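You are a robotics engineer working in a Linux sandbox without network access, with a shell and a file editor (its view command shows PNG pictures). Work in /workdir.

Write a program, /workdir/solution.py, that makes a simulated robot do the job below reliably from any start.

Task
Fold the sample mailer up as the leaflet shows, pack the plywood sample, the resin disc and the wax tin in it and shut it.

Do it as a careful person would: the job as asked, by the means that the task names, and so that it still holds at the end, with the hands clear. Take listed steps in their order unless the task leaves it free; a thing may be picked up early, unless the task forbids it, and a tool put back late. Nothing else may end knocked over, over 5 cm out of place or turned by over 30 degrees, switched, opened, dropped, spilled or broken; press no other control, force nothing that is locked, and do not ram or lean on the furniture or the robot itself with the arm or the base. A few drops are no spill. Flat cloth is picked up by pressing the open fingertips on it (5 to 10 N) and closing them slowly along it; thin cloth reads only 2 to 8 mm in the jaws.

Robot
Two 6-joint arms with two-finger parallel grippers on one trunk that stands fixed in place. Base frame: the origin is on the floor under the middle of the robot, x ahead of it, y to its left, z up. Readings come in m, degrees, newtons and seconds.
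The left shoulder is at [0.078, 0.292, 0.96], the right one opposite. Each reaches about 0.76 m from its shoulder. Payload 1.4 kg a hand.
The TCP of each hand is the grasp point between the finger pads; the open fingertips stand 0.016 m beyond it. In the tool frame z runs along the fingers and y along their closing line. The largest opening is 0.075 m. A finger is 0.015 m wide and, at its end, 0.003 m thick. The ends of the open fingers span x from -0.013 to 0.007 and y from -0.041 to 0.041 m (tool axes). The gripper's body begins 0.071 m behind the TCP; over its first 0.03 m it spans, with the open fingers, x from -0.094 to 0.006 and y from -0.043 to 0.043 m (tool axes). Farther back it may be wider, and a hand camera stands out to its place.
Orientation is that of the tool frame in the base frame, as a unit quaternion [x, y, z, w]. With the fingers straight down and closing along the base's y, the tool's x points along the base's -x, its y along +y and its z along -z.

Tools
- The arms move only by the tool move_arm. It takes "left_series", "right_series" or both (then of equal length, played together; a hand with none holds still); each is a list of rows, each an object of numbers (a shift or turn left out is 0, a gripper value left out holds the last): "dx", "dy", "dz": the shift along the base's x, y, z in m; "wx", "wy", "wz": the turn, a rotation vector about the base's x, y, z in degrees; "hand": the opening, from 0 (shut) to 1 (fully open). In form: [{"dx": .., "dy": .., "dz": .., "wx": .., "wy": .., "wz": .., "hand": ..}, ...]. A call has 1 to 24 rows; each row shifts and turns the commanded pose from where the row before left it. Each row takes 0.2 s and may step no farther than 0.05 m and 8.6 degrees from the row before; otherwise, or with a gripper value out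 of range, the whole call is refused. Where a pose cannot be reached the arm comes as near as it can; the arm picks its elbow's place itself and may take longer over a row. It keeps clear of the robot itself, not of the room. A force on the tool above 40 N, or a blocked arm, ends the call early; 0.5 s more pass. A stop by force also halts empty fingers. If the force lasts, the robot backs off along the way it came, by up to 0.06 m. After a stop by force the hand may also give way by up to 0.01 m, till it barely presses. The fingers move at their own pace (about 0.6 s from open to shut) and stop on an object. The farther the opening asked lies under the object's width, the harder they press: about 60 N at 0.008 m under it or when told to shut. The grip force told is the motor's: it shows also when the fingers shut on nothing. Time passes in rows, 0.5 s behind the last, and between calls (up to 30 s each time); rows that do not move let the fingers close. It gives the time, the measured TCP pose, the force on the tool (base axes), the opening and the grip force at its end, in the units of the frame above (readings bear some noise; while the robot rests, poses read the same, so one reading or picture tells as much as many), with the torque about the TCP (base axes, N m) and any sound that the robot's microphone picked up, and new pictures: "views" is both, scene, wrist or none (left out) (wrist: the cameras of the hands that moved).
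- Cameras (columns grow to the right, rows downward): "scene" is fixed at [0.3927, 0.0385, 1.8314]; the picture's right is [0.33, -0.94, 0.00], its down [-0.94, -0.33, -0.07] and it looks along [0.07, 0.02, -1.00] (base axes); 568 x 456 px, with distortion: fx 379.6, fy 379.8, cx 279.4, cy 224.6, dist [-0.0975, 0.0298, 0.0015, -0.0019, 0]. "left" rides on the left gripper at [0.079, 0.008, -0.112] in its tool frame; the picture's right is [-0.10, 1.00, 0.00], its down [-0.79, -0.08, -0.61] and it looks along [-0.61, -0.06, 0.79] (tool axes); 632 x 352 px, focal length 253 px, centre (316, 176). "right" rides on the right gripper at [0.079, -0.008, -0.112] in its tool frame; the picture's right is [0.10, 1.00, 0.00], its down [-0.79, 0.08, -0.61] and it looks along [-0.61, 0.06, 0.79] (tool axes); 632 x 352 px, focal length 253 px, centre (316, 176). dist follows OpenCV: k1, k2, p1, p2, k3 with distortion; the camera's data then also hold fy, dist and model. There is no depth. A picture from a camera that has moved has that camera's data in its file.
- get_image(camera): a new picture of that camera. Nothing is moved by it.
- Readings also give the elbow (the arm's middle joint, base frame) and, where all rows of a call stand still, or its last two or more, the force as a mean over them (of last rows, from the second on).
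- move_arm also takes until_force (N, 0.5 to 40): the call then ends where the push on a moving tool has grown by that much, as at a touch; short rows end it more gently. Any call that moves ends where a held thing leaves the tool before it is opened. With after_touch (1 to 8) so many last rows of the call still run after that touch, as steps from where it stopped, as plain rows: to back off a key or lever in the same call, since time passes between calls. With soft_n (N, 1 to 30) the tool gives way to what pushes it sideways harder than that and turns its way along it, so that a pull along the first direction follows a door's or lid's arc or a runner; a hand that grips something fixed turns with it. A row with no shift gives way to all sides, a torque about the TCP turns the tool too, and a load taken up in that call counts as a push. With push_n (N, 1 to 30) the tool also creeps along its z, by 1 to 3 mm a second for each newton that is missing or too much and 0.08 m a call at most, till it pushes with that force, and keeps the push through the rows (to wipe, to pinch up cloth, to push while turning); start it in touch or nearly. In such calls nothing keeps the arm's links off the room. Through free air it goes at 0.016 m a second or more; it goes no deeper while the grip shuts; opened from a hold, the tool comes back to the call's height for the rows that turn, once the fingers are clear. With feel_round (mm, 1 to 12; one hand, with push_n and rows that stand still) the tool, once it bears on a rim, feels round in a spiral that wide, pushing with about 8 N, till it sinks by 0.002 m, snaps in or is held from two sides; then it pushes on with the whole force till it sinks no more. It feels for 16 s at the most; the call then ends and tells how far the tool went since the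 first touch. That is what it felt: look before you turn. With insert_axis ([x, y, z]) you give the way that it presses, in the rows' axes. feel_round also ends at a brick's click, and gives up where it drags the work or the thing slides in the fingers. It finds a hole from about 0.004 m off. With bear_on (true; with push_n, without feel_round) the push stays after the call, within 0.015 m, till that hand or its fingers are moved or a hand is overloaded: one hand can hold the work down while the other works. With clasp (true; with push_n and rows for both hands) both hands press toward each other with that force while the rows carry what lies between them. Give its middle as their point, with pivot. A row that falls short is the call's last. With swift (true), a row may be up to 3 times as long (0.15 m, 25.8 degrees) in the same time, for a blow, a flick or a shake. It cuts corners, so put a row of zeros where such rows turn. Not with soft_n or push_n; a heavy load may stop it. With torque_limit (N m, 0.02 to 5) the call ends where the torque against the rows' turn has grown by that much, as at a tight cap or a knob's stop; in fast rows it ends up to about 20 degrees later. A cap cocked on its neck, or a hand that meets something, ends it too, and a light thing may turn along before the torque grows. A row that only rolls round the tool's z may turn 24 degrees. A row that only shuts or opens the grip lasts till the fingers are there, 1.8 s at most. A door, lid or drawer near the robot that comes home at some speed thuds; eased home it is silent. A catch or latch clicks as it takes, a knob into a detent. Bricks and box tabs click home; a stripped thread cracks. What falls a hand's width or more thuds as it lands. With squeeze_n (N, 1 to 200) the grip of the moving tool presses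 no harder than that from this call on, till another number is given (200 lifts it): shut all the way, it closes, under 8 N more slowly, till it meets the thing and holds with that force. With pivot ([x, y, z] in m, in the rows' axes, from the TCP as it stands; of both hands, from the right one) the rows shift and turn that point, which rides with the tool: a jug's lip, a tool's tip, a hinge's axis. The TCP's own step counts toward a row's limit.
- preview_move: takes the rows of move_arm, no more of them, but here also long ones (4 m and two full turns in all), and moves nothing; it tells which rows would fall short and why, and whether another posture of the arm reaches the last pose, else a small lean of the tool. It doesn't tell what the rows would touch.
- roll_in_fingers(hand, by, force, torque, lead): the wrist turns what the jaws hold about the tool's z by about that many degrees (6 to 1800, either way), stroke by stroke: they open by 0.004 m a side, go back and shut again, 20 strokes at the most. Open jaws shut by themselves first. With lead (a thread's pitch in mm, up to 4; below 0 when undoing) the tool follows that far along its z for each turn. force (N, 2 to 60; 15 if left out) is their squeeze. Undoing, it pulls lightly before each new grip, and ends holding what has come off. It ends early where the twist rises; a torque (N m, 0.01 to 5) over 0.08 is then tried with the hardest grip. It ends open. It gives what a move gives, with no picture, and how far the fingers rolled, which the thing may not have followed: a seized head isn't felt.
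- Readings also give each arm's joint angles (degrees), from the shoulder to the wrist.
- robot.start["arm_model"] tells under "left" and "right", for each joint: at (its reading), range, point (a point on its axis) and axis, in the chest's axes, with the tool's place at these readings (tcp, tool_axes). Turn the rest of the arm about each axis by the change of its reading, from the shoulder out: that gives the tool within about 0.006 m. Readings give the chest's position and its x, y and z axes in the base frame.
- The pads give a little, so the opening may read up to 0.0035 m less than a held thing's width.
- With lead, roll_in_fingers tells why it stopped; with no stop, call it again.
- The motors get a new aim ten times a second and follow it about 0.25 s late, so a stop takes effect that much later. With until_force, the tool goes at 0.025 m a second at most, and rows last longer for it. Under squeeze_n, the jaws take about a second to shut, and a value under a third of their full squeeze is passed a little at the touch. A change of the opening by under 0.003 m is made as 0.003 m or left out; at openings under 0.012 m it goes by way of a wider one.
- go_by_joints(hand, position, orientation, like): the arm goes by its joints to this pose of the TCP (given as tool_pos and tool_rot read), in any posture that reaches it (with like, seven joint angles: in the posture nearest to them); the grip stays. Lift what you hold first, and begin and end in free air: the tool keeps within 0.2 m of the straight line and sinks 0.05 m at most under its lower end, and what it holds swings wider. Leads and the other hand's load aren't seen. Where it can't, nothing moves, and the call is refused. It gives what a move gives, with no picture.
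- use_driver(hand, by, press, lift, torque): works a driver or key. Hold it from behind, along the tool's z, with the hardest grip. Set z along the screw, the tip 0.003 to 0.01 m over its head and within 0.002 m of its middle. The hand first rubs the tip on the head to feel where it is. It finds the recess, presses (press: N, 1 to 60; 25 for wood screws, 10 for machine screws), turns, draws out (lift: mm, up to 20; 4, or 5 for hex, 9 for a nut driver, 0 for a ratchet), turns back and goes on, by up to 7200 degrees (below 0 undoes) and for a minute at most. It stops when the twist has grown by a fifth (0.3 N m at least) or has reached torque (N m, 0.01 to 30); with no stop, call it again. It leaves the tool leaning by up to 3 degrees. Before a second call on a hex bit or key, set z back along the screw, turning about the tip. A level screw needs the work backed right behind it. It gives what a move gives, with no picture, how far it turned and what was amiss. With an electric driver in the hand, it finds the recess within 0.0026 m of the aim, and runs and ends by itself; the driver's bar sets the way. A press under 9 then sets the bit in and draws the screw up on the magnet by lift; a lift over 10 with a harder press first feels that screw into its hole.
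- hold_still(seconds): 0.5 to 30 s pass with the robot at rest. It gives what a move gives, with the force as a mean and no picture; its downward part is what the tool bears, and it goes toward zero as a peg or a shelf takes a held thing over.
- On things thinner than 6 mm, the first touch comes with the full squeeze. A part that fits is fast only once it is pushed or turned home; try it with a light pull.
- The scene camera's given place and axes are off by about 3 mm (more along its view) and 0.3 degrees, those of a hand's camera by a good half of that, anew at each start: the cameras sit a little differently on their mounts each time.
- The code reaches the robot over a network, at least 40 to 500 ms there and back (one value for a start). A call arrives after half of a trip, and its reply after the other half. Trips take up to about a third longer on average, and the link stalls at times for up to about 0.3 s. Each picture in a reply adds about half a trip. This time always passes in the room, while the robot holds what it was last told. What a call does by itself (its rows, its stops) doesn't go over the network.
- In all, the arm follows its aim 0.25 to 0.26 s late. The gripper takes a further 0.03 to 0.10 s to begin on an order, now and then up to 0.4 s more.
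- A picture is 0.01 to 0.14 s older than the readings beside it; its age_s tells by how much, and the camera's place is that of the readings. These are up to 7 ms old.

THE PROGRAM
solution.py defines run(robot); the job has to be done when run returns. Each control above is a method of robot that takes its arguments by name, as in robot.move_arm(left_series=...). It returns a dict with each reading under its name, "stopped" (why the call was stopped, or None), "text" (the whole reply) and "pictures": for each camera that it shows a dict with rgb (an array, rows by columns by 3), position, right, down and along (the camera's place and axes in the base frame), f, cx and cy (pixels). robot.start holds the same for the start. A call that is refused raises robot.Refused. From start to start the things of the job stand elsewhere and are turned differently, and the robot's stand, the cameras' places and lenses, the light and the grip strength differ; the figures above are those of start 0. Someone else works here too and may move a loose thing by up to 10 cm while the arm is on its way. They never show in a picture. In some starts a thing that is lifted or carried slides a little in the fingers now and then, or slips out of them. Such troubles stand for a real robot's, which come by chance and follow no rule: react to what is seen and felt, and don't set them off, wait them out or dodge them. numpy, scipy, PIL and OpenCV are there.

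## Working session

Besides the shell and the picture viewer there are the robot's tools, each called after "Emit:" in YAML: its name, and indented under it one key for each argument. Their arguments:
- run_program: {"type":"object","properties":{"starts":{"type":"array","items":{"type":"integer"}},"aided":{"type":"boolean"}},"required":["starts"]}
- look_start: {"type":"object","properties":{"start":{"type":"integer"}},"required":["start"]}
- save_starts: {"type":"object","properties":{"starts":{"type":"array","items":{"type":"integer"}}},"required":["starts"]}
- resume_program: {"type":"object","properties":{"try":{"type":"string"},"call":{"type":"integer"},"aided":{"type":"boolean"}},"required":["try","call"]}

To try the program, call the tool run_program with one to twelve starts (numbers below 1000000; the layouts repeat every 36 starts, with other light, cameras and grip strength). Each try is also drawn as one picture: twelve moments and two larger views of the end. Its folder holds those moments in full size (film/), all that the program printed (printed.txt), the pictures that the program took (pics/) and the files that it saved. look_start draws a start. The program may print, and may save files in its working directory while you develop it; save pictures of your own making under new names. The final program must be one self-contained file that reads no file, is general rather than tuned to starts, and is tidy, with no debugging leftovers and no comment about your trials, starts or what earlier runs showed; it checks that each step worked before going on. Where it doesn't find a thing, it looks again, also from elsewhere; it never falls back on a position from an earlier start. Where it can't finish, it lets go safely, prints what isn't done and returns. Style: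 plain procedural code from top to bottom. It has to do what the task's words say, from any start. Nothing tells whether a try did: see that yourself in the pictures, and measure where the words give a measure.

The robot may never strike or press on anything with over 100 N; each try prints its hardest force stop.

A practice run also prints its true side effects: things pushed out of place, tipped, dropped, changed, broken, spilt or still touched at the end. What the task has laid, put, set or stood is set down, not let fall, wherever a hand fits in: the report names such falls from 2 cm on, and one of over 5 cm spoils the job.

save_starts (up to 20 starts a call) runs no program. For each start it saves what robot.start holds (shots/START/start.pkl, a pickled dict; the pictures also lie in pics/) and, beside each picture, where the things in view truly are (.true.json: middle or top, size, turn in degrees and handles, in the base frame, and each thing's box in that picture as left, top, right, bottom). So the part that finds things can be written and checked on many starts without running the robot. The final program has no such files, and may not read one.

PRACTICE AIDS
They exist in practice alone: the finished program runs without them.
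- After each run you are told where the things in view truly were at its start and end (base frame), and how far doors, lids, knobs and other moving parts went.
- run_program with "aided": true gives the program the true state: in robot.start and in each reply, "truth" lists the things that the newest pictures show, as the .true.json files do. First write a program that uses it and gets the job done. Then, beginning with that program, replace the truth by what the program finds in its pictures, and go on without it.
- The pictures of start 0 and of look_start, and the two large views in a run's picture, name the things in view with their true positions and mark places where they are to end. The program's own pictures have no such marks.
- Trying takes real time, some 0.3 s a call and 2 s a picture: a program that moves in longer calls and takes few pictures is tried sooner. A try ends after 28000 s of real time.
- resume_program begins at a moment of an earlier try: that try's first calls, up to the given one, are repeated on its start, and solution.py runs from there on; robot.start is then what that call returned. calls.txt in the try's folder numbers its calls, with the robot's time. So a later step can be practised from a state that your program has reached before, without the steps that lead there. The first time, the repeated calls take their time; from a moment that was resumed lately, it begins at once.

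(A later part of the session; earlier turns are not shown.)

```bash
cd /workdir && cat src/a_model.py src/c_move.py
```

```text
import cv2
import numpy as np
from scipy.spatial.transform import Rotation

# Lengths are in mm and angles in degrees. The mailer's own frame has its origin on the table under the middle of
# the bottom panel, x along the box (left end negative), y towards the lid and z up.
TABLE = 740.0
CARD = 2.6
HANDS = ("left", "right")
SIDE = {"left": 1, "right": -1}
OTHER = {"left": "right", "right": "left"}
DOWN = np.diag([-1.0, 1.0, -1.0])
TIP = np.array([1.0, 0.0, 14.0])
FINGER_END = np.array([[x, y, z] for z, xs, ys in ((14, (-5, 7), (0, 2.3)), (-12, (-25.6, 7.7), (0, 6.4)))
                       for x in xs for y in ys])
RANGE = np.array([[-148, 173], [-88, 118], [16, 175], [-88, 88], [2, 178], [-118, 118]], float)
S = {}


class Trouble(Exception):
    pass


def turn(vector):
    """Rotation matrix of a rotation vector."""
    angle = np.radians(np.sqrt(np.dot(vector, vector)))
    if angle < 1e-9:
        return np.eye(3)
    x, y, z = np.radians(vector) / angle
    k = np.array([[0, -z, y], [z, 0, -x], [-y, x, 0]])
    return np.eye(3) + np.sin(angle) * k + (1 - np.cos(angle)) * k @ k


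def turn_between(a, b):
    return np.degrees(Rotation.from_matrix(b @ a.T).as_rotvec())


def wrap(angle):
    return (angle + 180) % 360 - 180


def sin(angle):
    return np.sin(np.radians(angle))


def cos(angle):
    return np.cos(np.radians(angle))


# ---------------------------------------------------------------- the arms

def forward(hand, q):
    """TCP position, tool axes, and a point and the axis of each joint."""
    s = SIDE[hand]
    points = np.array([[60, 0, 919], [80, 0, 960], [80, 0, 1224], [325, 0, 1284], [325, 0, 1210], [325, 0, 1175],
                       [281, 0, 1043.7]]) + [0, 300 * s, 0]
    axes = np.array([[0, 0, -s], [0, 1, 0], [0, 1, 0], [0, 1, 0], [s, 0, 0], [0, 0, s]], float)
    tool = DOWN
    for j, angle in enumerate(q - np.array([0, 0, 90, 90, 90, 0])):
        r = turn(axes[j] * angle)
        points[j + 1:] = points[j] + (points[j + 1:] - points[j]) @ r.T
        axes[j + 1:] = axes[j + 1:] @ r.T
        tool = r @ tool
    return points[6], tool, points[:6], axes


def inverse(hand, position, tool):
    """Joint angles for a TCP pose; the elbow comes out under its range where the pose is too far away."""
    s = SIDE[hand]
    wrist = position - tool @ [44, 0, 166.3] - [60, 300 * s, 960]
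    bearing = np.degrees(np.arctan2(wrist[1], wrist[0]))
    pitch, lean, roll = Rotation.from_matrix(turn([0, 0, -bearing]) @ tool @ DOWN).as_euler("YXZ", degrees=True)
    out, up = np.hypot(wrist[0], wrist[1]) + 74 * sin(pitch) - 20, wrist[2] + 74 * cos(pitch)
    bend = np.degrees(np.arccos(np.clip((out ** 2 + up ** 2 - 264 ** 2 - 252.24 ** 2) / (2 * 264 * 252.24), -1, 1)))
    shoulder = np.degrees(np.arctan2(out, up) - np.arctan2(252.24 * sin(bend), 264 + 252.24 * cos(bend)))
    elbow = bend + 13.76
    return np.array([-s * bearing, shoulder, elbow, 180 + pitch - shoulder - elbow, 90 + s * lean, s * roll])


def hand_hulls(opening):
    """Convex pieces of the gripper, in the tool frame."""
    sections = [(14, -5, 2.3), (-12, -25.6, 6.4), (-60, -60, 24), (-71, -80, 24)]
    pieces = [np.array([[x, y, z] for x in (-94, 6) for y in (-45, 45) for z in (-71, -101)], float)]
    for s in (1, -1):
        for pair in (sections[:2], sections[1:]):
            pieces.append(np.array([[x, s * (opening / 2 + y), z] for z, back, thick in pair
                                    for x in (back, 6) for y in (0, thick)], float))
    return pieces


# ---------------------------------------------------------------- the mailer

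def die_cut():
    """Each panel's parent, a point and the axis of its crease, and its outline when flat."""
    notch = [(-11 * cos(a), -104 + 11 * sin(a)) for a in range(0, 181, 30)]
    panels = {
        "bottom": (None, None, None, [(-98.2, -46.5), (98.2, -46.5), (98.2, 46.5), (-98.2, 46.5)]),
        "front": ("bottom", (0, -46.5), (-1, 0), [(-94.8, -104), *notch, (94.8, -104), (94.8, -46.5), (-94.8, -46.5)]),
        "back": ("bottom", (0, 46.5), (1, 0), [(-94.8, 46.5), (94.8, 46.5), (94.8, 104.5), (-94.8, 104.5)]),
        "lid": ("back", (0, 104.5), (1, 0), [(-87, 104.5), (87, 104.5), (87, 194.3), (-87, 194.3)]),
        "flap": ("lid", (0, 194.3), (1, 0), [(-81, 194.3), (81, 194.3), (81, 226), (78, 236), (71, 243), (61, 246),
                                             (-61, 246), (-71, 243), (-78, 236), (-81, 226)])}
    ear = [(94.8, 50), (135.5, 50), (135.5, 87), (112, 102), (94.8, 102)]
    wing = [(87, 107), (100, 112), (113, 121), (126, 135), (135.5, 150), (135.5, 171), (87, 187)]
    for hand in HANDS:
        s = -SIDE[hand]
        for name, parent, crease, outline in [
                ("front ear", "front", 94.8, [(x, -y) for x, y in ear[::-1]]),
                ("back ear", "back", 94.8, ear),
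                ("wing", "lid", 87, wing),
                ("outer", "bottom", 98.2, [(98.2, -47.5), (156.2, -47.5), (156.2, 47.5), (98.2, 47.5)]),
                ("top", hand + " outer", 156.2, [(156.2, -44), (163.1, -44), (163.1, 44), (156.2, 44)]),
                ("inner", hand + " top", 163.1, [(163.1, -43.5), (219, -41), (219, 41), (163.1, 43.5)])]:
            panels[hand + " " + name] = (parent, (s * crease, 0), (0, -s), [(s * x, y) for x, y in outline[::s]])
    return {name: (parent, point and np.array([*point, CARD / 2]), axis and np.array([*axis, 0.0]),
                   np.array([[x, y, CARD / 2] for x, y in outline]))
            for name, (parent, point, axis, outline) in panels.items()}


PANELS = die_cut()
CREASES = list(PANELS)[1:]


def panel_frames(angles):
    """For each panel the turn and shift that take it from flat to folded, in the mailer's frame."""
    frames = {"bottom": (np.eye(3), np.zeros(3))}
    for name in CREASES:
        parent, point, axis, _ = PANELS[name]
        r, (above, shift) = turn(axis * angles.get(name, 0.0)), frames[parent]
        frames[name] = (above @ r, above @ (point - r @ point) + shift)
    return frames


def edge_samples():
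    """Points along all panels' edges, the outward direction at each, and the panel's number."""
    points, normals, owners = [], [], []
    for k, (_, _, _, outline) in enumerate(PANELS.values()):
        for a, b in zip(outline, np.roll(outline, -1, 0)):
            length = np.linalg.norm(b - a)
            count = max(1, int(length / 4))
            for i in range(count):
                points.append(a + (b - a) * (i + 0.5) / count)
                normals.append(np.array([b[1] - a[1], a[0] - b[0], 0]) / length)
                owners.append(k)
    return np.array(points), np.array(normals), np.array(owners)


def carried_by(crease):
    """Which panels move when this crease is bent."""
    names = {crease}
    for name in CREASES:
        if PANELS[name][0] in names:
            names.add(name)
    return np.array([name in names for name in PANELS])


EDGE, EDGE_NORMAL, EDGE_PANEL = edge_samples()
CARRIED = np.array([carried_by(name)[EDGE_PANEL] for name in CREASES])


# ---------------------------------------------------------------- moving
# A pose is (TCP position, tool axes, opening), truly, in the base frame.

def take(reply):
    S["reply"] = reply
    S["clicks"] += reply["text"].count("click")
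    return reply


def command_for(hand, position, tool):
    """The pose to ask for so that the hand truly gets to this one."""
    q = inverse(hand, position, tool)
    return forward(hand, q - S["x"][OFFSETS[hand]])[:2]


def aimed(hand):
    """The true pose that the hand was last sent to."""
    position, tool, opening = S["sent"][hand]
    return (*forward(hand, inverse(hand, position, tool) + S["x"][OFFSETS[hand]])[:2], opening)


def margin(hand, pose):
    """Degrees left to the nearest joint limit at this pose."""
    q = inverse(hand, pose[0], pose[1]) - S["x"][OFFSETS[hand]]
    return min((q - RANGE[:, 0]).min(), (RANGE[:, 1] - q).min())


def move(speed=150.0, **paths):
    """Takes one hand or both through their lists of poses, in step."""
    options = {key: paths.pop(key) for key in list(paths) if key not in HANDS}
    rows = {hand: [] for hand in paths}
    for k in range(max(len(path) for path in paths.values())):
        legs, count = {}, 1.0
        for hand, path in paths.items():
            position, tool, opening = path[min(k, len(path) - 1)]
            position, tool = command_for(hand, position, tool)
            shift, spin = position - S["sent"][hand][0], turn_between(S["sent"][hand][1], tool)
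            count = max(count, np.linalg.norm(shift) / (0.2 * speed), np.linalg.norm(spin) / 8.4)
            legs[hand], S["sent"][hand] = (shift, spin, opening), (position, tool, opening)
        count = int(np.ceil(count - 1e-6))
        for hand, (shift, spin, opening) in legs.items():
            values = [*(shift / count / 1000), *(spin / count), min(1.0, opening / 75)]
            rows[hand] += [dict(zip(("dx", "dy", "dz", "wx", "wy", "wz", "hand"), map(float, values)))] * count
    for first in range(0, max(len(series) for series in rows.values()), 24):
        reply = take(S["robot"].move_arm(**{hand + "_series": series[first:first + 24]
                                            for hand, series in rows.items()}, **options))
        if reply["stopped"] or "out of reach" in reply["text"]:
            for hand in HANDS:
                S["sent"][hand] = (*read_pose(hand), S["sent"][hand][2])
            return False
    return True


def shifted(pose, shift):
    return pose[0] + shift, pose[1], pose[2]


def press(hand, force, stiffness=6.0, reach=26.0):
    """Lowers a hand in small steps till it bears on something with this force; False if it meets nothing firm."""
    top, depth = aimed(hand), 0.0
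    while depth < reach:
        missing = force - lift_force(hand)
        if missing < -4 or missing < 2 and true_arm(hand)[0][2] > top[0][2] - depth + 0.8:
            return True
        depth += np.clip(missing / stiffness, 1.0, 3.5)
        if not go(hand, shifted(top, [0, 0, -depth]), speed=40):
            break
    return False


def held(heading, lean=0.0, toward=0.0):
    """Tool axes: the camera looks along heading, and the hand leans from upright towards a direction."""
    return turn([-lean * sin(toward), lean * cos(toward), 0]) @ turn([0, 0, heading]) @ DOWN


def at(hand, tip, tool, opening=0.0, finger=0):
    """A pose given in the mailer's frame as for the right hand, mirrored for the left.

    tip is the place of the middle between the fingertips, or, with finger, of the pad's end on that side."""
    position = np.array(tip, float) - tool @ (TIP + [0, finger * opening / 2, 0])
    if hand == "left":
        position, tool = position * [-1, 1, 1], np.diag([-1.0, 1, 1]) @ tool @ np.diag([1.0, -1, 1])
    r, origin = mailer_frame()
    return origin + r @ position, r @ tool, opening


def local(hand, pose, finger=0):
    """Where the fingertip is in this pose, in the terms of at()."""
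    r, origin = mailer_frame()
    side = -SIDE[hand]
    return r.T @ (pose[0] + pose[1] @ (TIP + [0, side * finger * pose[2] / 2, 0]) - origin) * [side, 1, 1]


def tip_of(hand, finger=0):
    return local(hand, (*true_arm(hand)[:2], S["reply"][hand + "_opening"] * 1000), finger)


def balls(hand, pose):
    """The hand and forearm as balls: centre and radius."""
    position, tool, _ = pose
    _, _, points, axes = forward(hand, inverse(hand, position, tool))
    local = np.array([[-3, 0, 0, 14], [-14, 0, -40, 26], [-20, 22, -86, 30], [-20, -22, -86, 30], [-68, 22, -86, 30],
                      [-68, -22, -86, 30], [-44, 0, -130, 40], [30, 0, -125, 18], [78, 0, -120, 22]], float)
    links = [[*points[4], 45], [*(points[3] + points[4]) / 2, 45], [*(points[4] + 60 * SIDE[hand] * axes[4]), 36]]
    links += [[*(points[3] + (points[2] - points[3]) * k / 5), 45] for k in range(6)]
    return np.vstack([np.c_[position + local[:, :3] @ tool.T, local[:, 3]], links])


def apart(a, b):
    return (np.linalg.norm(a[:, None, :3] - b[:, :3], axis=2) - a[:, 3:] - b[:, 3]).min()


def reachable(hand, pose):
    """Whether the arm gets to this pose with its joints off their limits and its wrist off the chest."""
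    if margin(hand, pose) < 5:
        return False
    wrist = balls(hand, pose)[:12]
    beyond = np.maximum(0, np.c_[wrist[:, 0] - 168, abs(wrist[:, 1]) - 400, abs(wrist[:, 2] - 885) - 35])
    return (np.linalg.norm(beyond, axis=1) - wrist[:, 3]).min() > 25


def go(hand, *poses, speed=150.0, **options):
    return move(speed, **{hand: list(poses)}, **options)


def finger_skin(opening):
    """Points on the surface of both fingers, in the tool frame."""
    z = np.arange(14, -60, -1.5)
    back, thick = (np.interp(-z, (-14, 12, 60), values) for values in ((-5, -25.6, -60), (2.3, 6.4, 24)))
    return np.vstack([np.c_[back + (7 - back) * a, s * (opening / 2 + thick * b), z]
                      for a in (0, 0.33, 0.67, 1) for b in (0, 1) for s in (1, -1)])


def against(hand, panel, spot, angles, tool, gap=0.0, opening=0.0, finger=0, level=False):
    """The pose in which a finger just touches a panel's outer face, its tip opposite a spot of the flat blank.

    As in at(), all is given as for the right hand. With level, the finger is not put lower than the spot."""
    r, shift = panel_frames(angles)[panel]
    away = -r[:, 2]
    if level and away[2] < 0:
        away = away * [1, 1, 0] / np.hypot(*away[:2])
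    skin, ray = finger_skin(opening), r.T @ away
    skin = [*spot, 0] + (skin[finger * skin[:, 1] >= 0] - TIP - [0, finger * opening / 2, 0]) @ (r.T @ tool).T
    backs = -skin[:, 2] / ray[2]
    corners = cv2.convexHull(PANELS[panel][3][:, :2].astype(np.float32))[:, 0]
    runs, offsets = np.roll(corners, -1, 0) - corners, (skin + backs[:, None] * ray)[:, None, :2] - corners
    inside = (runs[:, 0] * offsets[..., 1] - runs[:, 1] * offsets[..., 0] >= 0).all(1)
    return at(hand, r @ [*spot, 0] + shift + away * (backs[inside].max(initial=0) + gap), tool, opening, finger)


def hold(hand, spot, tool, force=22):
    """Presses the card down at a spot, and keeps pressing while the other hand works."""
    for _ in range(3):
        place = at(hand, (*spot, 6), tool)[0]
        go(hand, at(hand, (*spot, 70), tool))
        may_have_slid(1, 0.5)
        look(hand)
        if np.linalg.norm(at(hand, (*spot, 6), tool)[0] - place) < 10:
            break
        let_go(hand, 40)
    go(hand, at(hand, (*spot, 6), tool))
    if not (press(hand, force) or press(hand, force, 10)):
        raise Trouble(f"the {hand} hand cannot hold the mailer down")


def wait(seconds):
    take(S["robot"].hold_still(seconds=seconds))


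def lift_force(hand):
    return S["reply"][hand + "_force"][2]


def let_go(hand, rise=50.0):
    go(hand, shifted(aimed(hand), [0, 0, rise]))


def follow(hand, poses, lead=(0, 0, 0), speed=120):
    """Takes a hand through these poses against a load: each aim leads its pose by what the hand trailed before.

    Returns False, at once, where the hand is blocked."""
    lead = np.array(lead, float)
    for pose in poses:
        arrived = go(hand, shifted(pose, lead), speed=speed) or "left the tool" in S["reply"]["text"]
        miss = pose[0] - true_arm(hand)[0]
        if not arrived or miss[2] < -7:
            return False
        lead = np.clip(lead + 0.8 * miss, [-28, -28, -7], [28, 28, 10])
    return True
```

```bash
cd /workdir && cat src/e_arrange.py src/f_fold.py
```

```text
# ---------------------------------------------------------------- arranging the table

HAND_FOR = {PLY: "right", DISC: "right", TIN: "left"}
PACKING_LEAN = {PLY: 31, DISC: 39, TIN: 25}
GRASP_HEIGHT = 7.0
MIDDLE = 45j
FRICTION_RADIUS = 135.0
WORK_X = 397.0


def pose_at(place, height, tool, opening=0.0):
    """The pose with the fingertips at this height over a place of the table."""
    return np.array([*place[:2], TABLE + height]) - tool @ TIP, tool, opening


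def bearing_of(hand, place):
    return np.degrees(np.arctan2(place[1] - 300 * SIDE[hand], place[0] - 60))


def aside(hand, x=300, y=390):
    return pose_at((x, y * SIDE[hand]), 200, held(-75 * SIDE[hand], 8, 180), 75)


def way_to(hand, pose, height):
    """Up to a height, across with the wrist turning the way it can, and down to the pose."""
    start, end = (shifted(p, [0, 0, max(0, TABLE + height - (p[0] + p[1] @ TIP)[2])]) for p in (aimed(hand), pose))
    tool = forward(hand, (inverse(hand, *start[:2]) + inverse(hand, *end[:2])) / 2)[1]
    return [start, ((start[0] + end[0]) / 2, tool, start[2]), end, pose]


def travel(hand, pose, height=70, speed=200):
    return go(hand, *way_to(hand, pose, height), speed=speed)


def sweep_views():
    """Views of the whole table by all cameras, with the hands out of the way, and again from other places."""
    for x, y in ((300, 390), (260, 520), (450, 330), (250, 230)):
        move(250, **{hand: way_to(hand, aside(hand, x, y), 200) for hand in HANDS})
        yield [shoot(name) for name in ("scene", *HANDS)]


def search_mailer():
    for views in sweep_views():
        before = belief()
        if find_mailer(views[0]) > 0.3 and look("scene") > 0.6:
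            return views
        S.update(before)
    raise Trouble("the mailer is not to be seen")


def search_items(items):
    missing = list(items)
    for views in sweep_views():
        for item in list(missing):
            score, place = max((find_item(item, view) for view in views), key=lambda found: found[0])
            if score > 0.45:
                S["items"][item] = place
                missing.remove(item)
        if not missing:
            return
    raise Trouble(f"the {missing[0]} is not to be seen")


def survey():
    """Finds the mailer, the table's edge, the leaflet and the samples, and learns how the wrists truly stand."""
    views = search_mailer()
    S["leaflet"] = find_leaflet(views[0])
    middle = mailer_frame()[1] + mailer_frame()[0] @ [0, MIDDLE.imag, 0]
    for height, out, turned in ((130, 170, 0), (70, 160, 35)):
        paths = {}
        for hand in HANDS:
            place = np.array([np.clip(middle[0] - 110 + 2 * turned, 260, 430), np.clip(middle[1], -60, 110) + out * SIDE[hand]])
            heading = np.degrees(np.arctan2(*(middle[:2] - place)[::-1]))
            paths[hand] = [pose_at(place, height, held(np.clip(heading, -85, 85), 8, 180), 75)]
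        move(250, **paths)
        look(*HANDS)
    S["edge"] = find_table_edge(next(sweep_views()))
    search_items(SIZE)


def grasp_for(item, place, leans):
    """The heading and lean with which the hand can take or put the item at this place, or None."""
    hand, room = HAND_FOR[item], free_room([item])
    bearing = bearing_of(hand, place)
    if item == PLY:
        headings = sorted((place[2] + 90, place[2] - 90), key=lambda heading: abs(wrap(heading - bearing)))
    else:
        headings = [bearing - SIDE[hand] * angle for angle in (60, 30, 0, 90, -30, -60)]
    for least in (14, 4):
        for lean in leans:
            for heading in headings:
                tool = held(heading, lean, heading + 180)
                fingers = complex(*place[:2]) + np.array([37j, -37j]) * np.exp(1j * np.radians(heading))
                if room_at(room, fingers).min() > least and all(
                        reachable(hand, pose_at(place, height, tool)) for height in (0, 65)):
                    return heading, lean
    return None


def draw_near(item):
    """Hooks the fingers behind an item that lies too far away, and draws it towards the shoulder."""
    hand, place = HAND_FOR[item], S["items"][item]
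    bearing = bearing_of(hand, place)
    tool, outward = held(bearing - 90 * SIDE[hand], 52, bearing + 180), np.array([cos(bearing), sin(bearing), 0])
    behind = place + outward * ((footprint(item, place[2]) @ outward[:2]).max() + 24)
    if margin(hand, pose_at(behind, 35, tool)) < 0:
        raise Trouble(f"the {item} lies out of reach")
    travel(hand, pose_at(behind, 8, tool), 40)
    go(hand, pose_at(behind - 130 * outward, 8, tool), speed=80)
    go(hand, pose_at(behind - 115 * outward, 70, tool))
    S["items"][item] = place - 120 * outward


def holds(item):
    return -6 < S["reply"][HAND_FOR[item] + "_opening"] * 1000 - SIZE[item][0] < 4


def tip_height(hand):
    return (true_arm(hand)[0] + true_arm(hand)[1] @ TIP)[2] - TABLE


def pick(item, leans):
    """Takes an item off the table; returns the lean of the grasp, or None where no grasp of these leans reaches it."""
    hand, opening = HAND_FOR[item], SIZE[item][0] + 26
    ahead, missed = 0.0, False
    for _ in range(8):
        grasp = grasp_for(item, S["items"][item], leans)
        if grasp is None:
            return None
        heading, lean = grasp
        tool, forward_way = held(heading, lean, heading + 180), np.array([cos(heading), sin(heading), 0])
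        travel(hand, pose_at(S["items"][item], 60, tool, opening), 70)
        score, place = find_item(item, shoot(hand), S["items"][item], 130)
        say(f'see {item} {score:.2f} {place} was {S["items"][item]} grasp {heading:.0f} {lean}')
        if score < 0.4:
            search_items([item])
            continue
        moved, S["items"][item] = place - S["items"][item], place
        if missed and abs(moved @ forward_way) > 5:
            ahead += 3 * np.sign(moved @ forward_way)
        twist, missed = wrap(2 * moved[2]) / 2, False
        if np.hypot(*moved[:2]) > 22 or abs(twist) > 15:
            continue
        tool, place = turn([0, 0, twist]) @ tool, place + forward_way * (ahead + lean / 8) * (item != PLY)
        go(hand, pose_at(place, 32, tool, opening), speed=90)
        if go(hand, pose_at(place, GRASP_HEIGHT, tool, opening), speed=70):
            go(hand, pose_at(place, GRASP_HEIGHT, tool), squeeze_n=25)
            S["grasp height"] = max(GRASP_HEIGHT, tip_height(hand))
            go(hand, pose_at(place, S["grasp height"] + 29, tool), speed=90)
            say(f'lifted {item} at {S["grasp height"]:.1f}', hand)
            if holds(item):
                S["carried"] = item
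                return lean
        go(hand, pose_at(place, GRASP_HEIGHT + 4, tool, opening), pose_at(place, 60, tool, opening), squeeze_n=200)
        missed = True
    raise Trouble(f"the {item} cannot be picked up")


def release(item, play):
    """Lowers the item till it stands, and opens the fingers by so much."""
    hand = HAND_FOR[item]
    press(hand, 6, 3)
    go(hand, (*aimed(hand)[:2], SIZE[item][0] + play), squeeze_n=200)
    S["carried"] = None


def carry(item, place, tool):
    """Carries the item in the hand to a place, just high enough to pass over the others."""
    hand, height = HAND_FOR[item], S["grasp height"] + 29
    travel(hand, pose_at(place, height, tool), height, 130)


def set_down(item, place, tool):
    """Sets the item in the hand down at a place of the table; False if it has slipped out on the way."""
    hand = HAND_FOR[item]
    carry(item, place, tool)
    if not holds(item):
        go(hand, (*aimed(hand)[:2], 75), squeeze_n=200)
        S["carried"] = None
        return False
    go(hand, pose_at(place, S["grasp height"] + 6, tool), speed=70)
    release(item, 20)
    let_go(hand, 55)
    S["items"][item] = np.array(place, float)
    return True


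def park(item):
    """Puts an item aside, clear of the folding, and turned so that it is easy to pack."""
    hand = HAND_FOR[item]
    for _ in range(5):
        lean = pick(item, (min(31, PACKING_LEAN[item]), 15, 0, 30, 40, -15, -28))
        if lean is None:
            draw_near(item)
            continue
        room, first = free_room([item]), max(S["edge"] + 65, 380 if item == PLY else 330)
        r, origin = mailer_frame()
        blank = (EDGE @ r.T + origin)[:, :2]
        for place in [(x, y * SIDE[hand], 90) for y in (410, 470) for x in np.arange(first, 560, 20)]:
            grasp = grasp_for(item, place, [lean])
            if (room_at(room, np.array(complex(*place[:2]))) > 80 and np.linalg.norm(blank - place[:2], axis=1).min() > 55
                    and grasp and grasp_for(item, place, [PACKING_LEAN[item]])):
                break
        else:
            place, grasp = S["items"][item], None
        if set_down(item, place, held(grasp[0], lean, grasp[0] + 180) if grasp else aimed(hand)[1]):
            say(f'parked {item} {np.array(place)}', hand)
            return
        search_items([item])
    raise Trouble(f"the {item} cannot be put aside")


def edge_pushes():
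    """All pushes on the flat blank's rim, as complex numbers counted from its middle.

    Returns the rim, and for each push the finger's place, the outward direction there, the blank's shift and turn
    for each mm of the finger's way, and the length of that way."""
    room = cv2.distanceTransform(1 - filled((600, 600), [panel[3] + 300 for panel in PANELS.values()]), cv2.DIST_L2, 5)
    free = room[tuple(np.round(EDGE + 18 * EDGE_NORMAL + 300).astype(int).T[:2])] > 16
    points, outward = EDGE @ [1, 1j, 0] - MIDDLE, EDGE_NORMAL @ [1, 1j, 0]
    straight = (np.roll(outward, 2) / np.roll(outward, -2)).real > 0.85
    chosen, slant, length = (grid.ravel() for grid in np.meshgrid(
        np.flatnonzero(free & straight)[::4], (-16, 0, 16), (12, 25, 42, 65, 95, 130, 175, 230)))
    force = -outward[chosen] * np.exp(1j * np.radians(slant))
    spin = (points[chosen].conj() * force).imag / FRICTION_RADIUS ** 2 + 1e-9
    speed = abs(force + 1j * spin * points[chosen])
    return points[free][::6], points[chosen] + 4 * outward[chosen], outward[chosen], force / speed, spin / speed, length


RIM, PUSH_AT, PUSH_OUT, PUSH_SHIFT, PUSH_SPIN, PUSH_LENGTH = edge_pushes()


def pushed(middle, facing, shares):
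    """The blank's middle and facing after these shares of each push, and the finger's place."""
    spin = np.exp(1j * PUSH_SPIN * PUSH_LENGTH * np.array(shares)[:, None])
    middles = middle + facing * PUSH_SHIFT * (spin - 1) / (1j * PUSH_SPIN)
    return middles, facing * spin, middles + facing * spin * PUSH_AT


def rate_pushes(middle, facing, goal, room):
    """The blank's middle and facing after each push, and how far it then is from the goal; infinite if unsafe."""
    middles, facings, fingers = pushed(middle, facing, (0, 0.25, 0.5, 0.75, 1))
    fingers[0] += 12 * facing * PUSH_OUT
    gaps = room_at(room, middles[..., None] + facings[..., None] * RIM).min(2)
    arm = fingers - 60 - 300j * np.sign(fingers[2].imag)
    outward = (np.diff(fingers, axis=0) / arm[1:]).real * abs(arm[1:]) / abs(np.diff(fingers, axis=0))
    safe = ((gaps.min(0) >= min(14, gaps[0, 0])) & (middles.real.min(0) > min(S["edge"] + 70, middle.real - 2))
            & (fingers.real.min(0) > max(S["edge"] + 16, 235)) & (room_at(room, fingers).min(0) > 45)
            & (abs(arm[1:]) < 530 - 100 * outward).all(0) & (abs(arm) < 640).all(0))
    away = np.hypot(abs((middles[-1] - goal).real + 0.6j * (middles[-1] - goal).imag), 220 * np.angle(facings[-1] * 1j))
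    return middles[-1], facings[-1], np.where(safe, away, np.inf)


def push_tool(hand, track):
    """An attitude in which the fingertips trail the wrist all along this track, so that they cannot dig in."""
    way = (track[-1] - track[0]) / abs(track[-1] - track[0])
    arm = track.mean() - 60 - 300j * SIDE[hand]
    runs = np.gradient(track) / abs(np.gradient(track))
    for back in (0, 14, 28, 40):
        lean = 24 * way - back * arm / abs(arm)
        for heading in sorted(-SIDE[hand] * np.array([25, 70, 115]), key=lambda a: abs(wrap(a - np.angle(way, deg=True)))):
            tool = held(heading, min(abs(lean), 48), np.angle(lean, deg=True))
            trail = ((tool @ [-44, 0, -180]) @ [1, 1j, 0] / runs).real
            if trail.min() > 35 and all(reachable(hand, pose_at((z.real, z.imag), height, tool))
                                        for z in track[[0, len(track) // 2, -1]] for height in (0, 60)):
                return tool
    return None


def plan_push(goal):
    """The push that, with the best one after it, takes the blank nearest to its goal."""
    r, origin = mailer_frame()
    facing, room = complex(*r[:2, 0]), free_room()
    middle = complex(*origin[:2]) + facing * MIDDLE
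    middles, facings, first = rate_pushes(middle, facing, goal, room)
    order = np.argsort(first)[:np.isfinite(first).sum()]
    order = np.r_[order[:50], order[50:650:6]]
    costs = [0.25 * first[k] + min(first[k], rate_pushes(middles[k], facings[k], goal, room)[2].min() + 5) for k in order]
    for k in order[np.argsort(costs)]:
        middles, facings, fingers = pushed(middle, facing, np.linspace(0, 1, int(PUSH_LENGTH[k] / 45) + 2))
        track = np.r_[fingers[0, k] + 12 * facing * PUSH_OUT[k], fingers[:, k]]
        hand = "left" if track.mean().imag > 0 else "right"
        tool = push_tool(hand, track)
        if tool is not None:
            end = middles[-1, k] - facings[-1, k] * MIDDLE
            return hand, tool, np.c_[track.real, track.imag], (end.real, end.imag, np.angle(facings[-1, k], deg=True))
    raise Trouble("the hands cannot get at the blank")


def blank_goal():
    """The pose for the flat blank: before the robot with the lid away, between the table's edge and the leaflet."""
    leaflet = XS[S["leaflet"][:, abs(YS) < 110].any(1)].min(initial=900)
    return np.array([max(min(WORK_X, leaflet - 266), S["edge"] + 92), 0, -90])


def slide_blank():
    """Pushes the flat blank by its rim till it lies at its goal."""
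    goal = blank_goal()
    for _ in range(24):
        off = S["x"][POSE] - goal
        if abs(off[0]) < 9 and abs(off[1]) < 20 and abs(wrap(off[2])) < 3:
            S["x"][2] = wrap(S["x"][2])
            return
        hand, tool, track, end = plan_push(complex(*goal[:2]) - 1j * MIDDLE)
        paths = {hand: way_to(hand, pose_at(track[0], 7, tool), 60)}
        if abs(aimed(OTHER[hand])[0][1]) < 380:
            go(OTHER[hand], aside(OTHER[hand]), speed=250)
        move(200, **paths)
        press(hand, 7, 3)
        level, lead = (aimed(hand)[0] + tool @ TIP)[2] - TABLE, np.zeros(2)
        lowest = level - 5
        for place in track[2:]:
            if not go(hand, pose_at(place + lead, level, tool), speed=110):
                break
            miss = pose_at(place, level, tool)[0] - true_arm(hand)[0]
            lead = np.clip(lead + 0.8 * miss[:2], -15, 15)
            level = max(lowest, level + np.clip((lift_force(hand) - 7) / 4, -1.5, 3))
        go(hand, shifted((*true_arm(hand)[:2], 0.0), [0, 0, 60]))
        S["x"][POSE] = end
< truncated lines 322-438 >
...     look(hand)
        say('free', hand, finger=-1); est()
        if free_edge(hand, "wing" if name == "wing" else "inner", edge)[2] > enough:
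            return
    raise Trouble(f"the {hand} {name} does not come up")


def free_edge(hand, panel, x):
    """Where the point of a panel is now that lay at this x when flat."""
    r, shift = panel_frames(own_folds(hand))["right " + panel]
    return r @ [x, 160 if panel == "wing" else 0, 0] + shift


def lid_tool(angle):
    return held(*[np.interp(angle, [0, 40, 75, 110, 146], values) for values in
                  ([65, 62, 85, 130, 170], [52, 52, 48, 42, 35], [-25, -27, -10, 10, 20])])


def lift_by_wing(hand, crease, angle):
    """Slides a finger under the raised wing to its root, and bends the blank up about a crease that is held down."""
    tool = held(80, 54, -12)

    def root(lift, x=80):
        return at(hand, turn([lift, 0, 0]) @ [x, 165 - crease, 0] + [0, crease, 0], tool)

    go(hand, at(hand, (150, 165, 60), tool), at(hand, (146, 165, 5), tool))
    go(hand, at(hand, (89, 165, 5), tool), speed=60)
    say('wedged', hand)
    go(hand, root(5, 84), *map(root, np.linspace(12, angle, 7)), speed=120)
    wait(3)
    say('lifted', hand)
    go(hand, *map(root, np.linspace(angle, 22, 6)[1:]))
    go(hand, root(18, 150))


def own_folds(hand, **changes):
    """The creases' angles with this hand's end of the box taken as the right one."""
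    angles = {name.replace(hand, "right"): angle for name, angle in folds().items() if OTHER[hand] not in name}
    return {**angles, **{name if name in PANELS else "right " + name.replace("_", " "): angle
                         for name, angle in changes.items()}}


def ear_tool(name, angle):
    if name == "front ear":
        return held(45, 33, -10)
    return held(*[np.interp(angle, [0, 45, 90, 120, 155], values) for values in
                  ([45, 45, 45, 48, 55], [43, 41, 42, 42, 42], [-15, -18, -55, -80, -92])])


def fold_ear(hand, name):
    """Sweeps an ear round till it nearly lies on its wall, so that it springs back to square."""
    def pose(angle, gap=0.0):
        return against(hand, "right " + name, (122, -64 if name == "front ear" else 66),
                       own_folds(hand, **{name: angle}), ear_tool(name, angle), gap)

    r, _ = mailer_frame()
    outward = r @ [-SIDE[hand], 0, 0]
    start = folds()[hand + " " + name]
    go(hand, shifted(pose(start, 10), 50 * outward + [0, 0, 50]), pose(start, 10))
    say('before', hand)
    follow(hand, map(pose, (25, 50, 75, 100, 122, 142, 157, 160)))
    wait(3)
    say('held', hand)
    go(hand, *[pose(angle, 4) for angle in (135, 110, 85, 65)])
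    go(hand, shifted(pose(65, 4), 50 * outward + [0, 0, 50]))
    expect({hand + " " + name: 92}, 8)


def push_front(hand, angles, seconds):
    """Bends the front wall in through these angles."""
    tool = held(180, 38, 0)

    def pose(angle, gap=0.0):
        spot = (38, -46.5 - np.interp(angle, [28, 60, 90], [26, 38, 47]))
        return against(hand, "front", spot, own_folds(hand, front=angle), tool, gap, level=True)

    start = folds()["front"]
    go(hand, shifted(pose(start, 12), [0, 0, 50]), pose(start, 12))
    follow(hand, map(pose, angles), mailer_frame()[0] @ [0, 12 if start < 50 else 3, 0])
    wait(seconds)
    say('held', hand)
    go(hand, *[pose(angle, 4) for angle in (130, 110, 90, 70) if angle < angles[-1]])
    go(hand, at(hand, (100, -100, 90), tool))
    expect({"front": 81}, 4)


def push_back(hand, angles, seconds):
    """Bends the back wall in through these angles, by a push on the far corner of the flap."""
    def pose(angle, gap=0.0):
        bent = np.interp(angle, [start, start + 20], [0, 10 if start < 55 else 4])
        return against(hand, "flap", (64, 215), own_folds(hand, back=angle, lid=bent), lid_tool(angle), gap)

    start, outward = folds()["back"], mailer_frame()[0] @ [-SIDE[hand], 0, 0]
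    go(hand, at(hand, (200, 60, 150), lid_tool(start)), shifted(pose(start, 14), 100 * outward), pose(start, 14))
    follow(hand, map(pose, angles))
    wait(seconds)
    say('held', hand)
    go(hand, *[pose(angle, 4) for angle in (125, 105, 85, 65) if angle < angles[-1]])
    go(hand, shifted(pose(65, 4), 110 * outward))
    expect({"back": 79, "lid": 2}, 4)


def tilted(tilt, lean=30):
    """Jaws across a side wall, the hand tilted outward, and leaning to the front to keep clear of the lid."""
    return turn([0, tilt, 0]) @ held(90, lean, -90)


def crease_side(hand):
    """Stands a side's inner wall up by a push on its edge, and bends it far back, so that it stays square."""
    def pad(x, z, tilt):
        return at(hand, (x, -20, z), tilted(tilt, 26), 70, -1)

    if free_edge(hand, "inner", 219)[2] < 14:
        poke(hand, "top", -20, tilted(6, 26), (24, 26, 28, 28, 30, 32), [(210, 30), (175, 62)], 9)
    x, _, z = free_edge(hand, "inner", 219)
    z = max(6, z - 8)
    go(hand, pad(x + 12, z, 20), pad(x - 3, z, 20))
    go(hand, pad(194, max(z, 26), 20), pad(181, 46, 20), pad(163, 56, 22))
    go(hand, pad(147, 47, 28), pad(129, 41, 32), pad(113, 31, 35), pad(107, 20, 35))
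    wait(3)
    say('over', hand, finger=-1)
    go(hand, pad(125, 36, 35), pad(150, 48, 28), pad(180, 45, 10), pad(195, 100, 10))
    expect({hand + " top": 88, hand + " inner": 5, hand + " outer": 2}, 6)


def raise_side(hand):
    """Lifts the outer wall by the standing inner wall, so that it stays off the table."""
    def grip(outer, opening=0.0):
        tilt = -0.1 * outer
        tip = 98.2 + 58 * cos(outer) + 36 * sin(tilt), -14, 1.3 + 58 * sin(outer) + 36 * cos(tilt)
        return at(hand, tip, tilted(tilt), opening)

    go(hand, shifted(grip(0, 44), [0, 0, 60]), grip(0, 44))
    go(hand, grip(0), squeeze_n=30)
    say('gripped', hand)
    go(hand, *map(grip, (15, 30, 45, 60, 76)))
    wait(2)
    say('raised', hand)
    go(hand, *map(grip, (60, 45)))
    go(hand, grip(45, 50), squeeze_n=200)
    go(hand, at(hand, (135, -15, 125), tilted(0), 46), at(hand, (190, -15, 120), tilted(25), 46))
    expect({hand + " outer": 42, hand + " top": 66, hand + " inner": 0}, 8)


def across(hand, x, z, opening=0.0):
    return at(hand, (x, 0, z), tilted(0, 32), opening)


def roll_side(hand):
    """Takes the side's top between the jaws, rolls it over the ears and squeezes it; False where it is blocked."""
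    def jaws(x, z, tilt, opening):
        return at(hand, (x, np.interp(z, [10, 38], [0, -8]) if tilt < 10 else -8 - tilt / 6, z),
                  tilted(tilt, 32 - tilt / 7), opening, -1)

    go(hand, jaws(215, 50, 52, 54), jaws(176, 18, 52, 54), jaws(150, 15, 52, 54))
    say('before', hand, finger=-1)
    if not follow(hand, [jaws(*values) for values in (
            (134, 28, 52, 54), (115, 43, 52, 54), (100, 48, 50, 54), (99, 48, 38, 54), (100, 44, 20, 52),
            (102, 38, 2, 48), (103, 24, 0, 44), (103, 12, 0, 40))]):
        say('BLOCKED', hand, finger=-1)
        go(hand, across(hand, 100, 95, 54))
        return False
    go(hand, across(hand, 89, 12, 30))
    go(hand, across(hand, 89, 12), squeeze_n=200)
    go(hand, across(hand, 94, 12))
    tab(hand, 'squeezed')
    return True


def drag_inner(hand, wall, squeeze):
    """Draws the inner wall down with the jaws closed lightly across the side."""
    go(hand, across(hand, wall, 30, aimed(hand)[2]))
    go(hand, across(hand, wall, 30), squeeze_n=squeeze)
    for z in (24, 18, 12, 7):
        if not go(hand, across(hand, wall, z), speed=35) or lift_force(hand) > 27:
            break
    tab(hand, f'dragged {squeeze}')
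    go(hand, (*aimed(hand)[:2], 20), squeeze_n=200)


def press_top(hand, wall):
    go(hand, across(hand, wall, 20, 30))
    go(hand, at(hand, (wall, -7, 78), tilted(0), 30), at(hand, (wall - 3, -7, 78), tilted(0)))
    go(hand, at(hand, (wall - 3, -7, 68), tilted(0)))
    press(hand, 14, 4, 16)
    tab(hand, 'pressed')
    go(hand, at(hand, (wall - 3, -7, 80), tilted(0)))
    go(hand, at(hand, (wall, -7, 80), tilted(0), 36), across(hand, wall, 60, 36))


def seat_tab(hand):
    """Works the squeezed inner wall down till its tab clicks into the slot, and then right home."""
    clicks, wall = S["clicks"], tip_of(hand)[0]
    go(hand, across(hand, wall, 12, 20))
    for k, squeeze in enumerate((17, 17, 24, 24)):
        drag_inner(hand, wall, squeeze)
        if k >= 2 and S["clicks"] == clicks:
            press_top(hand, wall)
        if S["clicks"] > clicks:
            drag_inner(hand, wall, 17)
            break
    go(hand, across(hand, wall, max(20, tip_of(hand)[2]), 30))
    tab(hand, 'open')
    go(hand, at(hand, (wall, -7, 78), tilted(0), 30), at(hand, (wall, -10, 90), tilted(0), 30))


def lift_walls(holder, worker):
    """Gives the front and back creases a first bend, lifting the blank by a wing of the lid."""
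    pressing, poking = held(120, 24, -45), held(90, 22, -77)
    stand_by(**{holder: ((90, 90, 110), pressing, 60), worker: ((170, 130, 100), poking, 60)})
    if folds()["back"] > 28:
        return
    hold(holder, (58, 128), pressing)
    poke(worker, "wing", 166, poking, (22, 23, 25, 25, 27, 29), [(130, 22), (101, 36)], 19)
    for crease, y, spot, tool, angle, enough in (("front", -46.5, (-10, -59), held(175, 16, -40), 74, 22),
                                                 ("back", 46.5, (45, 20), held(180, 34, -15), 87, 35)):
        for more in (0, 5, 9):
            go(holder, shifted(aimed(holder), [0, 0, 50]), at(holder, (50, 20, 90), tool))
            hold(holder, spot, tool, 20)
            may_have_slid(2, 1)
            look(worker)
            lift_by_wing(worker, y, angle + more)
            go(holder, shifted(aimed(holder), [0, 0, 12]), speed=15)
            move(**{holder: [shifted(aimed(holder), [0, 0, 50])],
                    worker: [at(worker, (190, 90, 120), held(85, 30, -12))]})
            expect({crease: enough + 7, worker + " wing": 32}, 6)
            if check(crease, holder, worker, slid=10 if crease == "front" else 4) > enough:
                break
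        else:
            raise Trouble(f"the {crease} wall does not lift")


def stand_walls(holder, worker):
    """Bends the front wall and then the back wall far in, so that they spring back upright."""
    for _ in range(3):
        stand_by(**{holder: ((150, 0, 100), held(160, 30, 0)), worker: ((190, -20, 110), held(130, 33, 0))})
        hold(holder, (45, 22), held(180, 30, 0), 30)
        go(worker, at(worker, (110, -112, 90), held(180, 36, 0)))
        may_have_slid(2, 1)
        look(worker)
        start = folds()["front"]
        push_front(worker, [start + 6, *[a for a in (48, 62, 77, 92, 107, 122, 136, 148, 150) if a > start + 10]], 8)
        let_go(holder, 70)
        if check("front", worker) > 75:
            break
    else:
        raise Trouble("the front wall does not stand")
    for _ in range(3):
        stand_by(**{holder: ((150, 15, 110), held(120, 30, -5)), worker: ((200, -20, 120), held(130, 36, 0))})
        hold(holder, (150, 25), held(90, 30, -5), 28)
        start = folds()["back"]
        push_back(worker, [start + 10, *[a for a in (70, 90, 108, 124, 136, 143) if a > start + 15]], 8)
        let_go(holder, 70)
        if check("back", holder) > 74:
            return
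    raise Trouble("the back wall does not stand")


def hold_bottom(holder, worker):
    """Presses the box down from inside, at the end that is not worked on."""
    tool = held(90, 31, -65)
    stand_by(**{holder: ((190, -22, 115), tool), worker: ((200, 0, 110), held(60, 35, -10))})
    go(holder, at(holder, (55, -18, 110), tool))
    hold(holder, (48, -2), tool, 25)
    may_have_slid(1, 0.5)


def leave_bottom(holder):
    tool = held(90, 31, -65)
    go(holder, *[at(holder, place, tool) for place in ((48, -4, 30), (50, -8, 80), (55, -18, 110), (190, -22, 115))])


def fold_ears(worker):
    hold_bottom(OTHER[worker], worker)
    for name in ("back ear", "front ear"):
        for _ in range(3):
            fold_ear(worker, name)
            expect({wall: folds()[wall] for wall in ("front", "back")}, 4)
            if check(worker + " " + name, worker, slid=1) > 72:
                break
        else:
            raise Trouble(f"the {worker} {name} does not stay in")
    go(worker, at(worker, (200, 0, 110), held(60, 35, -10)))
    leave_bottom(OTHER[worker])


def square_walls(worker):
    """Nudges the front and back walls upright again, so that the ears lie where the side walls will come."""
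    go(worker, at(worker, (200, 0, 130), held(70, 38, -10)))
    push_back(worker, (78, 88, 92), 1.5)
    go(worker, at(worker, (200, 0, 130), held(120, 38, 0)), at(worker, (130, -90, 110), held(180, 38, 0)))
    push_front(worker, (82, 89, 92), 1.5)
    go(worker, at(worker, (200, -40, 110), held(130, 20, 0)))
    say('squared')


def check_side(hand):
    """Looks how far a side has got: the angles of its outer wall and its top."""
    names = [hand + " " + name for name in ("outer", "top", "inner")]
    go(hand, at(hand, (190, -15, 110), tilted(15), 60))
    may_have_slid(1.5, 0.7)
    look(hand, "scene", guesses=[dict(zip(names, angles)) for angles in (
        (0, 0, 0), (2, 25, 4), (2, 55, 5), (2, 88, 5), (20, 75, 3), (45, 55, 3), (46, 58, 58), (89, 72, 104))])
    say('side'); est()
    return folds()[names[0]], folds()[names[1]]


def lock_side(worker):
    """Stands a side's outer wall up and rolls its inner wall in, till the tab clicks or two tries have failed."""
    def of(*names):
        return [worker + " " + name for name in names]

    hold_bottom(OTHER[worker], worker)
    clicks, rolls, nudges = S["clicks"], 0, 0
    for _ in range(11):
        outer, top = check_side(worker)
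        if outer < 28 and top < 62:
            crease_side(worker)
        elif outer < 28:
            raise_side(worker)
        elif not S["locked"] and nudges <= rolls + (folds()["back"] < 77):
            square_walls(worker)
            nudges += 1
        else:
            rolls += 1
            if roll_side(worker):
                seat_tab(worker)
            expect(dict(zip(of("outer", "top", "inner"), (89, 72, 104))), 8)
            if S["clicks"] > clicks or rolls == 2:
                break
    if S["clicks"] > clicks:
        S["locked"].append(worker)
        expect(dict.fromkeys(of("outer", "top", "inner", "front ear", "back ear"), 90), 2)
        expect({"front": 88, "back": 87.5}, 2)
        go(worker, at(worker, (170, -10, 110), tilted(15)))
    else:
        check_side(worker)
    leave_bottom(OTHER[worker])
    may_have_slid(4, 1.5)
    expect({hand + " wing": folds()[hand + " wing"] for hand in HANDS}, 6)
    look("scene", *HANDS)
    say(f'locked {S["locked"]}'); est()


def lock_sides():
    """Locks both sides. One that will not click is tried again after the other, which squares the walls."""
    for worker in HANDS * 3:
        if worker not in S["locked"]:
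            lock_side(worker)
    if len(S["locked"]) < 2:
        raise Trouble("a side wall's tab does not click into its slot")
```

```bash
cd /workdir && sed -n 285,330p src/e_arrange.py; echo -------; sed -n 1,125p src/f_fold.py
```

```text
        tool = push_tool(hand, track)
        if tool is not None:
            end = middles[-1, k] - facings[-1, k] * MIDDLE
            return hand, tool, np.c_[track.real, track.imag], (end.real, end.imag, np.angle(facings[-1, k], deg=True))
    raise Trouble("the hands cannot get at the blank")


def blank_goal():
    """The pose for the flat blank: before the robot with the lid away, between the table's edge and the leaflet."""
    leaflet = XS[S["leaflet"][:, abs(YS) < 110].any(1)].min(initial=900)
    return np.array([max(min(WORK_X, leaflet - 266), S["edge"] + 92), 0, -90])


def slide_blank():
    """Pushes the flat blank by its rim till it lies at its goal."""
    goal = blank_goal()
    for _ in range(24):
        off = S["x"][POSE] - goal
        if abs(off[0]) < 9 and abs(off[1]) < 20 and abs(wrap(off[2])) < 3:
            S["x"][2] = wrap(S["x"][2])
            return
        hand, tool, track, end = plan_push(complex(*goal[:2]) - 1j * MIDDLE)
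        paths = {hand: way_to(hand, pose_at(track[0], 7, tool), 60)}
        if abs(aimed(OTHER[hand])[0][1]) < 380:
            go(OTHER[hand], aside(OTHER[hand]), speed=250)
        move(200, **paths)
        press(hand, 7, 3)
        level, lead = (aimed(hand)[0] + tool @ TIP)[2] - TABLE, np.zeros(2)
        lowest = level - 5
        for place in track[2:]:
            if not go(hand, pose_at(place + lead, level, tool), speed=110):
                break
            miss = pose_at(place, level, tool)[0] - true_arm(hand)[0]
            lead = np.clip(lead + 0.8 * miss[:2], -15, 15)
            level = max(lowest, level + np.clip((lift_force(hand) - 7) / 4, -1.5, 3))
        go(hand, shifted((*true_arm(hand)[:2], 0.0), [0, 0, 60]))
        S["x"][POSE] = end
        may_have_slid(12, 6)
        if not look("scene"):
            search_mailer()
        look(hand)
        say(f'{hand} planned {np.array(end)} est {S["x"][POSE]}')
    raise Trouble("the blank will not go to its place")
-------


# ---------------------------------------------------------------- folding

def check(crease, *names, slid=3.0):
    """Looks how a crease stands after it was bent, and where the mailer has slid to."""
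    may_have_slid(slid, slid / 2.5)
    look("scene", *names, guesses=[{crease: angle} for angle in range(0, 111, 10)])
    say('check ' + crease); est()
    return folds()[crease]


def stand_by(**places):
    """Takes the hands to places beside the mailer, each given as for at(), and makes sure how the mailer lies."""
    for _ in range(5):
        before = S["x"][POSE].copy()
        move(220, **{hand: way_to(hand, at(hand, *place), 110) for hand, place in places.items()})
        may_have_slid(2, 1)
        if look("scene", *HANDS) < 0.55:
            search_mailer()
        elif not put_right() and abs(S["x"][POSE] - before).max() < 15:
            return
    raise Trouble("the mailer does not stay where the hands can work on it")


def put_right():
    """Moves a mailer that has strayed back to where both hands can work on it; says whether it did."""
    goal = np.array([max(WORK_X, S["edge"] + 60), 0, -90])
    off = S["x"][POSE] - goal
    astray = abs(off[1]) > 55 or abs(off[2]) > 11
    if folds()["front"] < 15:
        if astray or abs(S["x"][0] - blank_goal()[0]) > 20:
            slide_blank()
            return True
    elif folds()["front"] < 55:
        if abs(off[0]) > 14:
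            shove_blank(-off[0])
            return True
    elif astray or not 382 < S["x"][0] < max(430, goal[0] + 16):
        slide_box(goal)
        return True
    return False


def shove_blank(way):
    """Shoves the blank away from the chest, or towards it, by the edges of both side walls."""
    sense = np.sign(way)
    tool, ahead = held(70, 14, 60) if way > 0 else held(90, 30, -90), mailer_frame()[0] @ [0, sense, 0]
    move(**{hand: way_to(hand, at(hand, (190, -60 * sense, 7), tool), 100) for hand in HANDS})
    for hand in HANDS:
        press(hand, 8, 3)
    move(60, **{hand: [shifted(aimed(hand), ahead * (abs(way) + 14) - [0, 0, 2])] for hand in HANDS})
    move(**{hand: [shifted(aimed(hand), -28 * ahead + [0, 0, rise]) for rise in (5, 100)] for hand in HANDS})
    S["x"][0] += way
    check("front", *HANDS, slid=8)


def grip_front(hand, force=24):
    """Takes the front wall between the jaws and presses the box on the table."""
    tool, y = held(180, 14, 0), -47.5 - 42 * cos(folds()["front"])
    go(hand, at(hand, (63, y - 12, 100), tool, 36), at(hand, (56, y, 72), tool, 36), at(hand, (48, y, 38), tool, 36))
    go(hand, at(hand, (48, y, 38), tool))
    press(hand, force, 5)
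    say('front gripped', hand)


def free_front(hand):
    go(hand, shifted(aimed(hand), [0, 0, true_arm(hand)[0][2] - aimed(hand)[0][2]]))
    go(hand, (*aimed(hand)[:2], 30))
    let_go(hand, 55)


def slide_box(goal):
    """Slides the box to a pose by its front wall."""
    hand = "left" if S["x"][1] > 0 else "right"
    move(220, **{OTHER[hand]: way_to(OTHER[hand], aside(OTHER[hand]), 130),
                 hand: way_to(hand, at(hand, (165, -50, 130), held(160, 20, 0), 36), 130)})
    grip_front(hand, 5)
    tip = tip_of(hand)
    S["x"][POSE] = goal
    go(hand, at(hand, tip, held(180, 14, 0)), speed=50)
    free_front(hand)
    go(hand, at(hand, (165, -50, 130), held(160, 20, 0), 36))
    check("front", hand, slid=8)


def poke(hand, name, y, tool, pushes, lift, enough):
    """Gets a flat panel to stand off the table, by a push on its edge and a quick lift through two places."""
    def pad(x, z):
        return at(hand, (x, y, z), tool, 60, -1)

    edge = 135.5 if name == "wing" else 219.0
    go(hand, pad(edge + 8, 45))
    look(hand)
    for push in pushes:
        go(hand, pad(edge + 7, 5))
        press(hand, 10, 4)
        touch = level = tip_of(hand, -1)[2]
        for depth in (-5, 5, 13, push - 5, push):
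            go(hand, pad(edge - depth, level), speed=40)
            level = max(touch - 2.5, level + np.clip((lift_force(hand) - 7) / 5, -1, 2.5))
        say(f'push {push} touch {touch:.1f} level {level:.1f}', hand, finger=-1)
        go(hand, pad(lift[0][0] - push, lift[0][1] + touch), pad(lift[1][0], lift[1][1] + touch), speed=250)
        wait(2)
        say('up', hand, finger=-1)
        go(hand, pad(edge, lift[1][1]), pad(edge + 12, 45))
        expect({hand + " " + name: 16}, 12)
        if name == "top":
            expect({hand + " outer": 2, hand + " inner": 2}, 3)
        may_have_slid(1.5, 0.7)
        look(hand)
        say('free', hand, finger=-1); est()
        if free_edge(hand, "wing" if name == "wing" else "inner", edge)[2] > enough:
            return
    raise Trouble(f"the {hand} {name} does not come up")


def free_edge(hand, panel, x):
    """Where the point of a panel is now that lay at this x when flat."""
    r, shift = panel_frames(own_folds(hand))["right " + panel]
    return r @ [x, 160 if panel == "wing" else 0, 0] + shift


def lid_tool(angle):
    return held(*[np.interp(angle, [0, 40, 75, 110, 146], values) for values in
```

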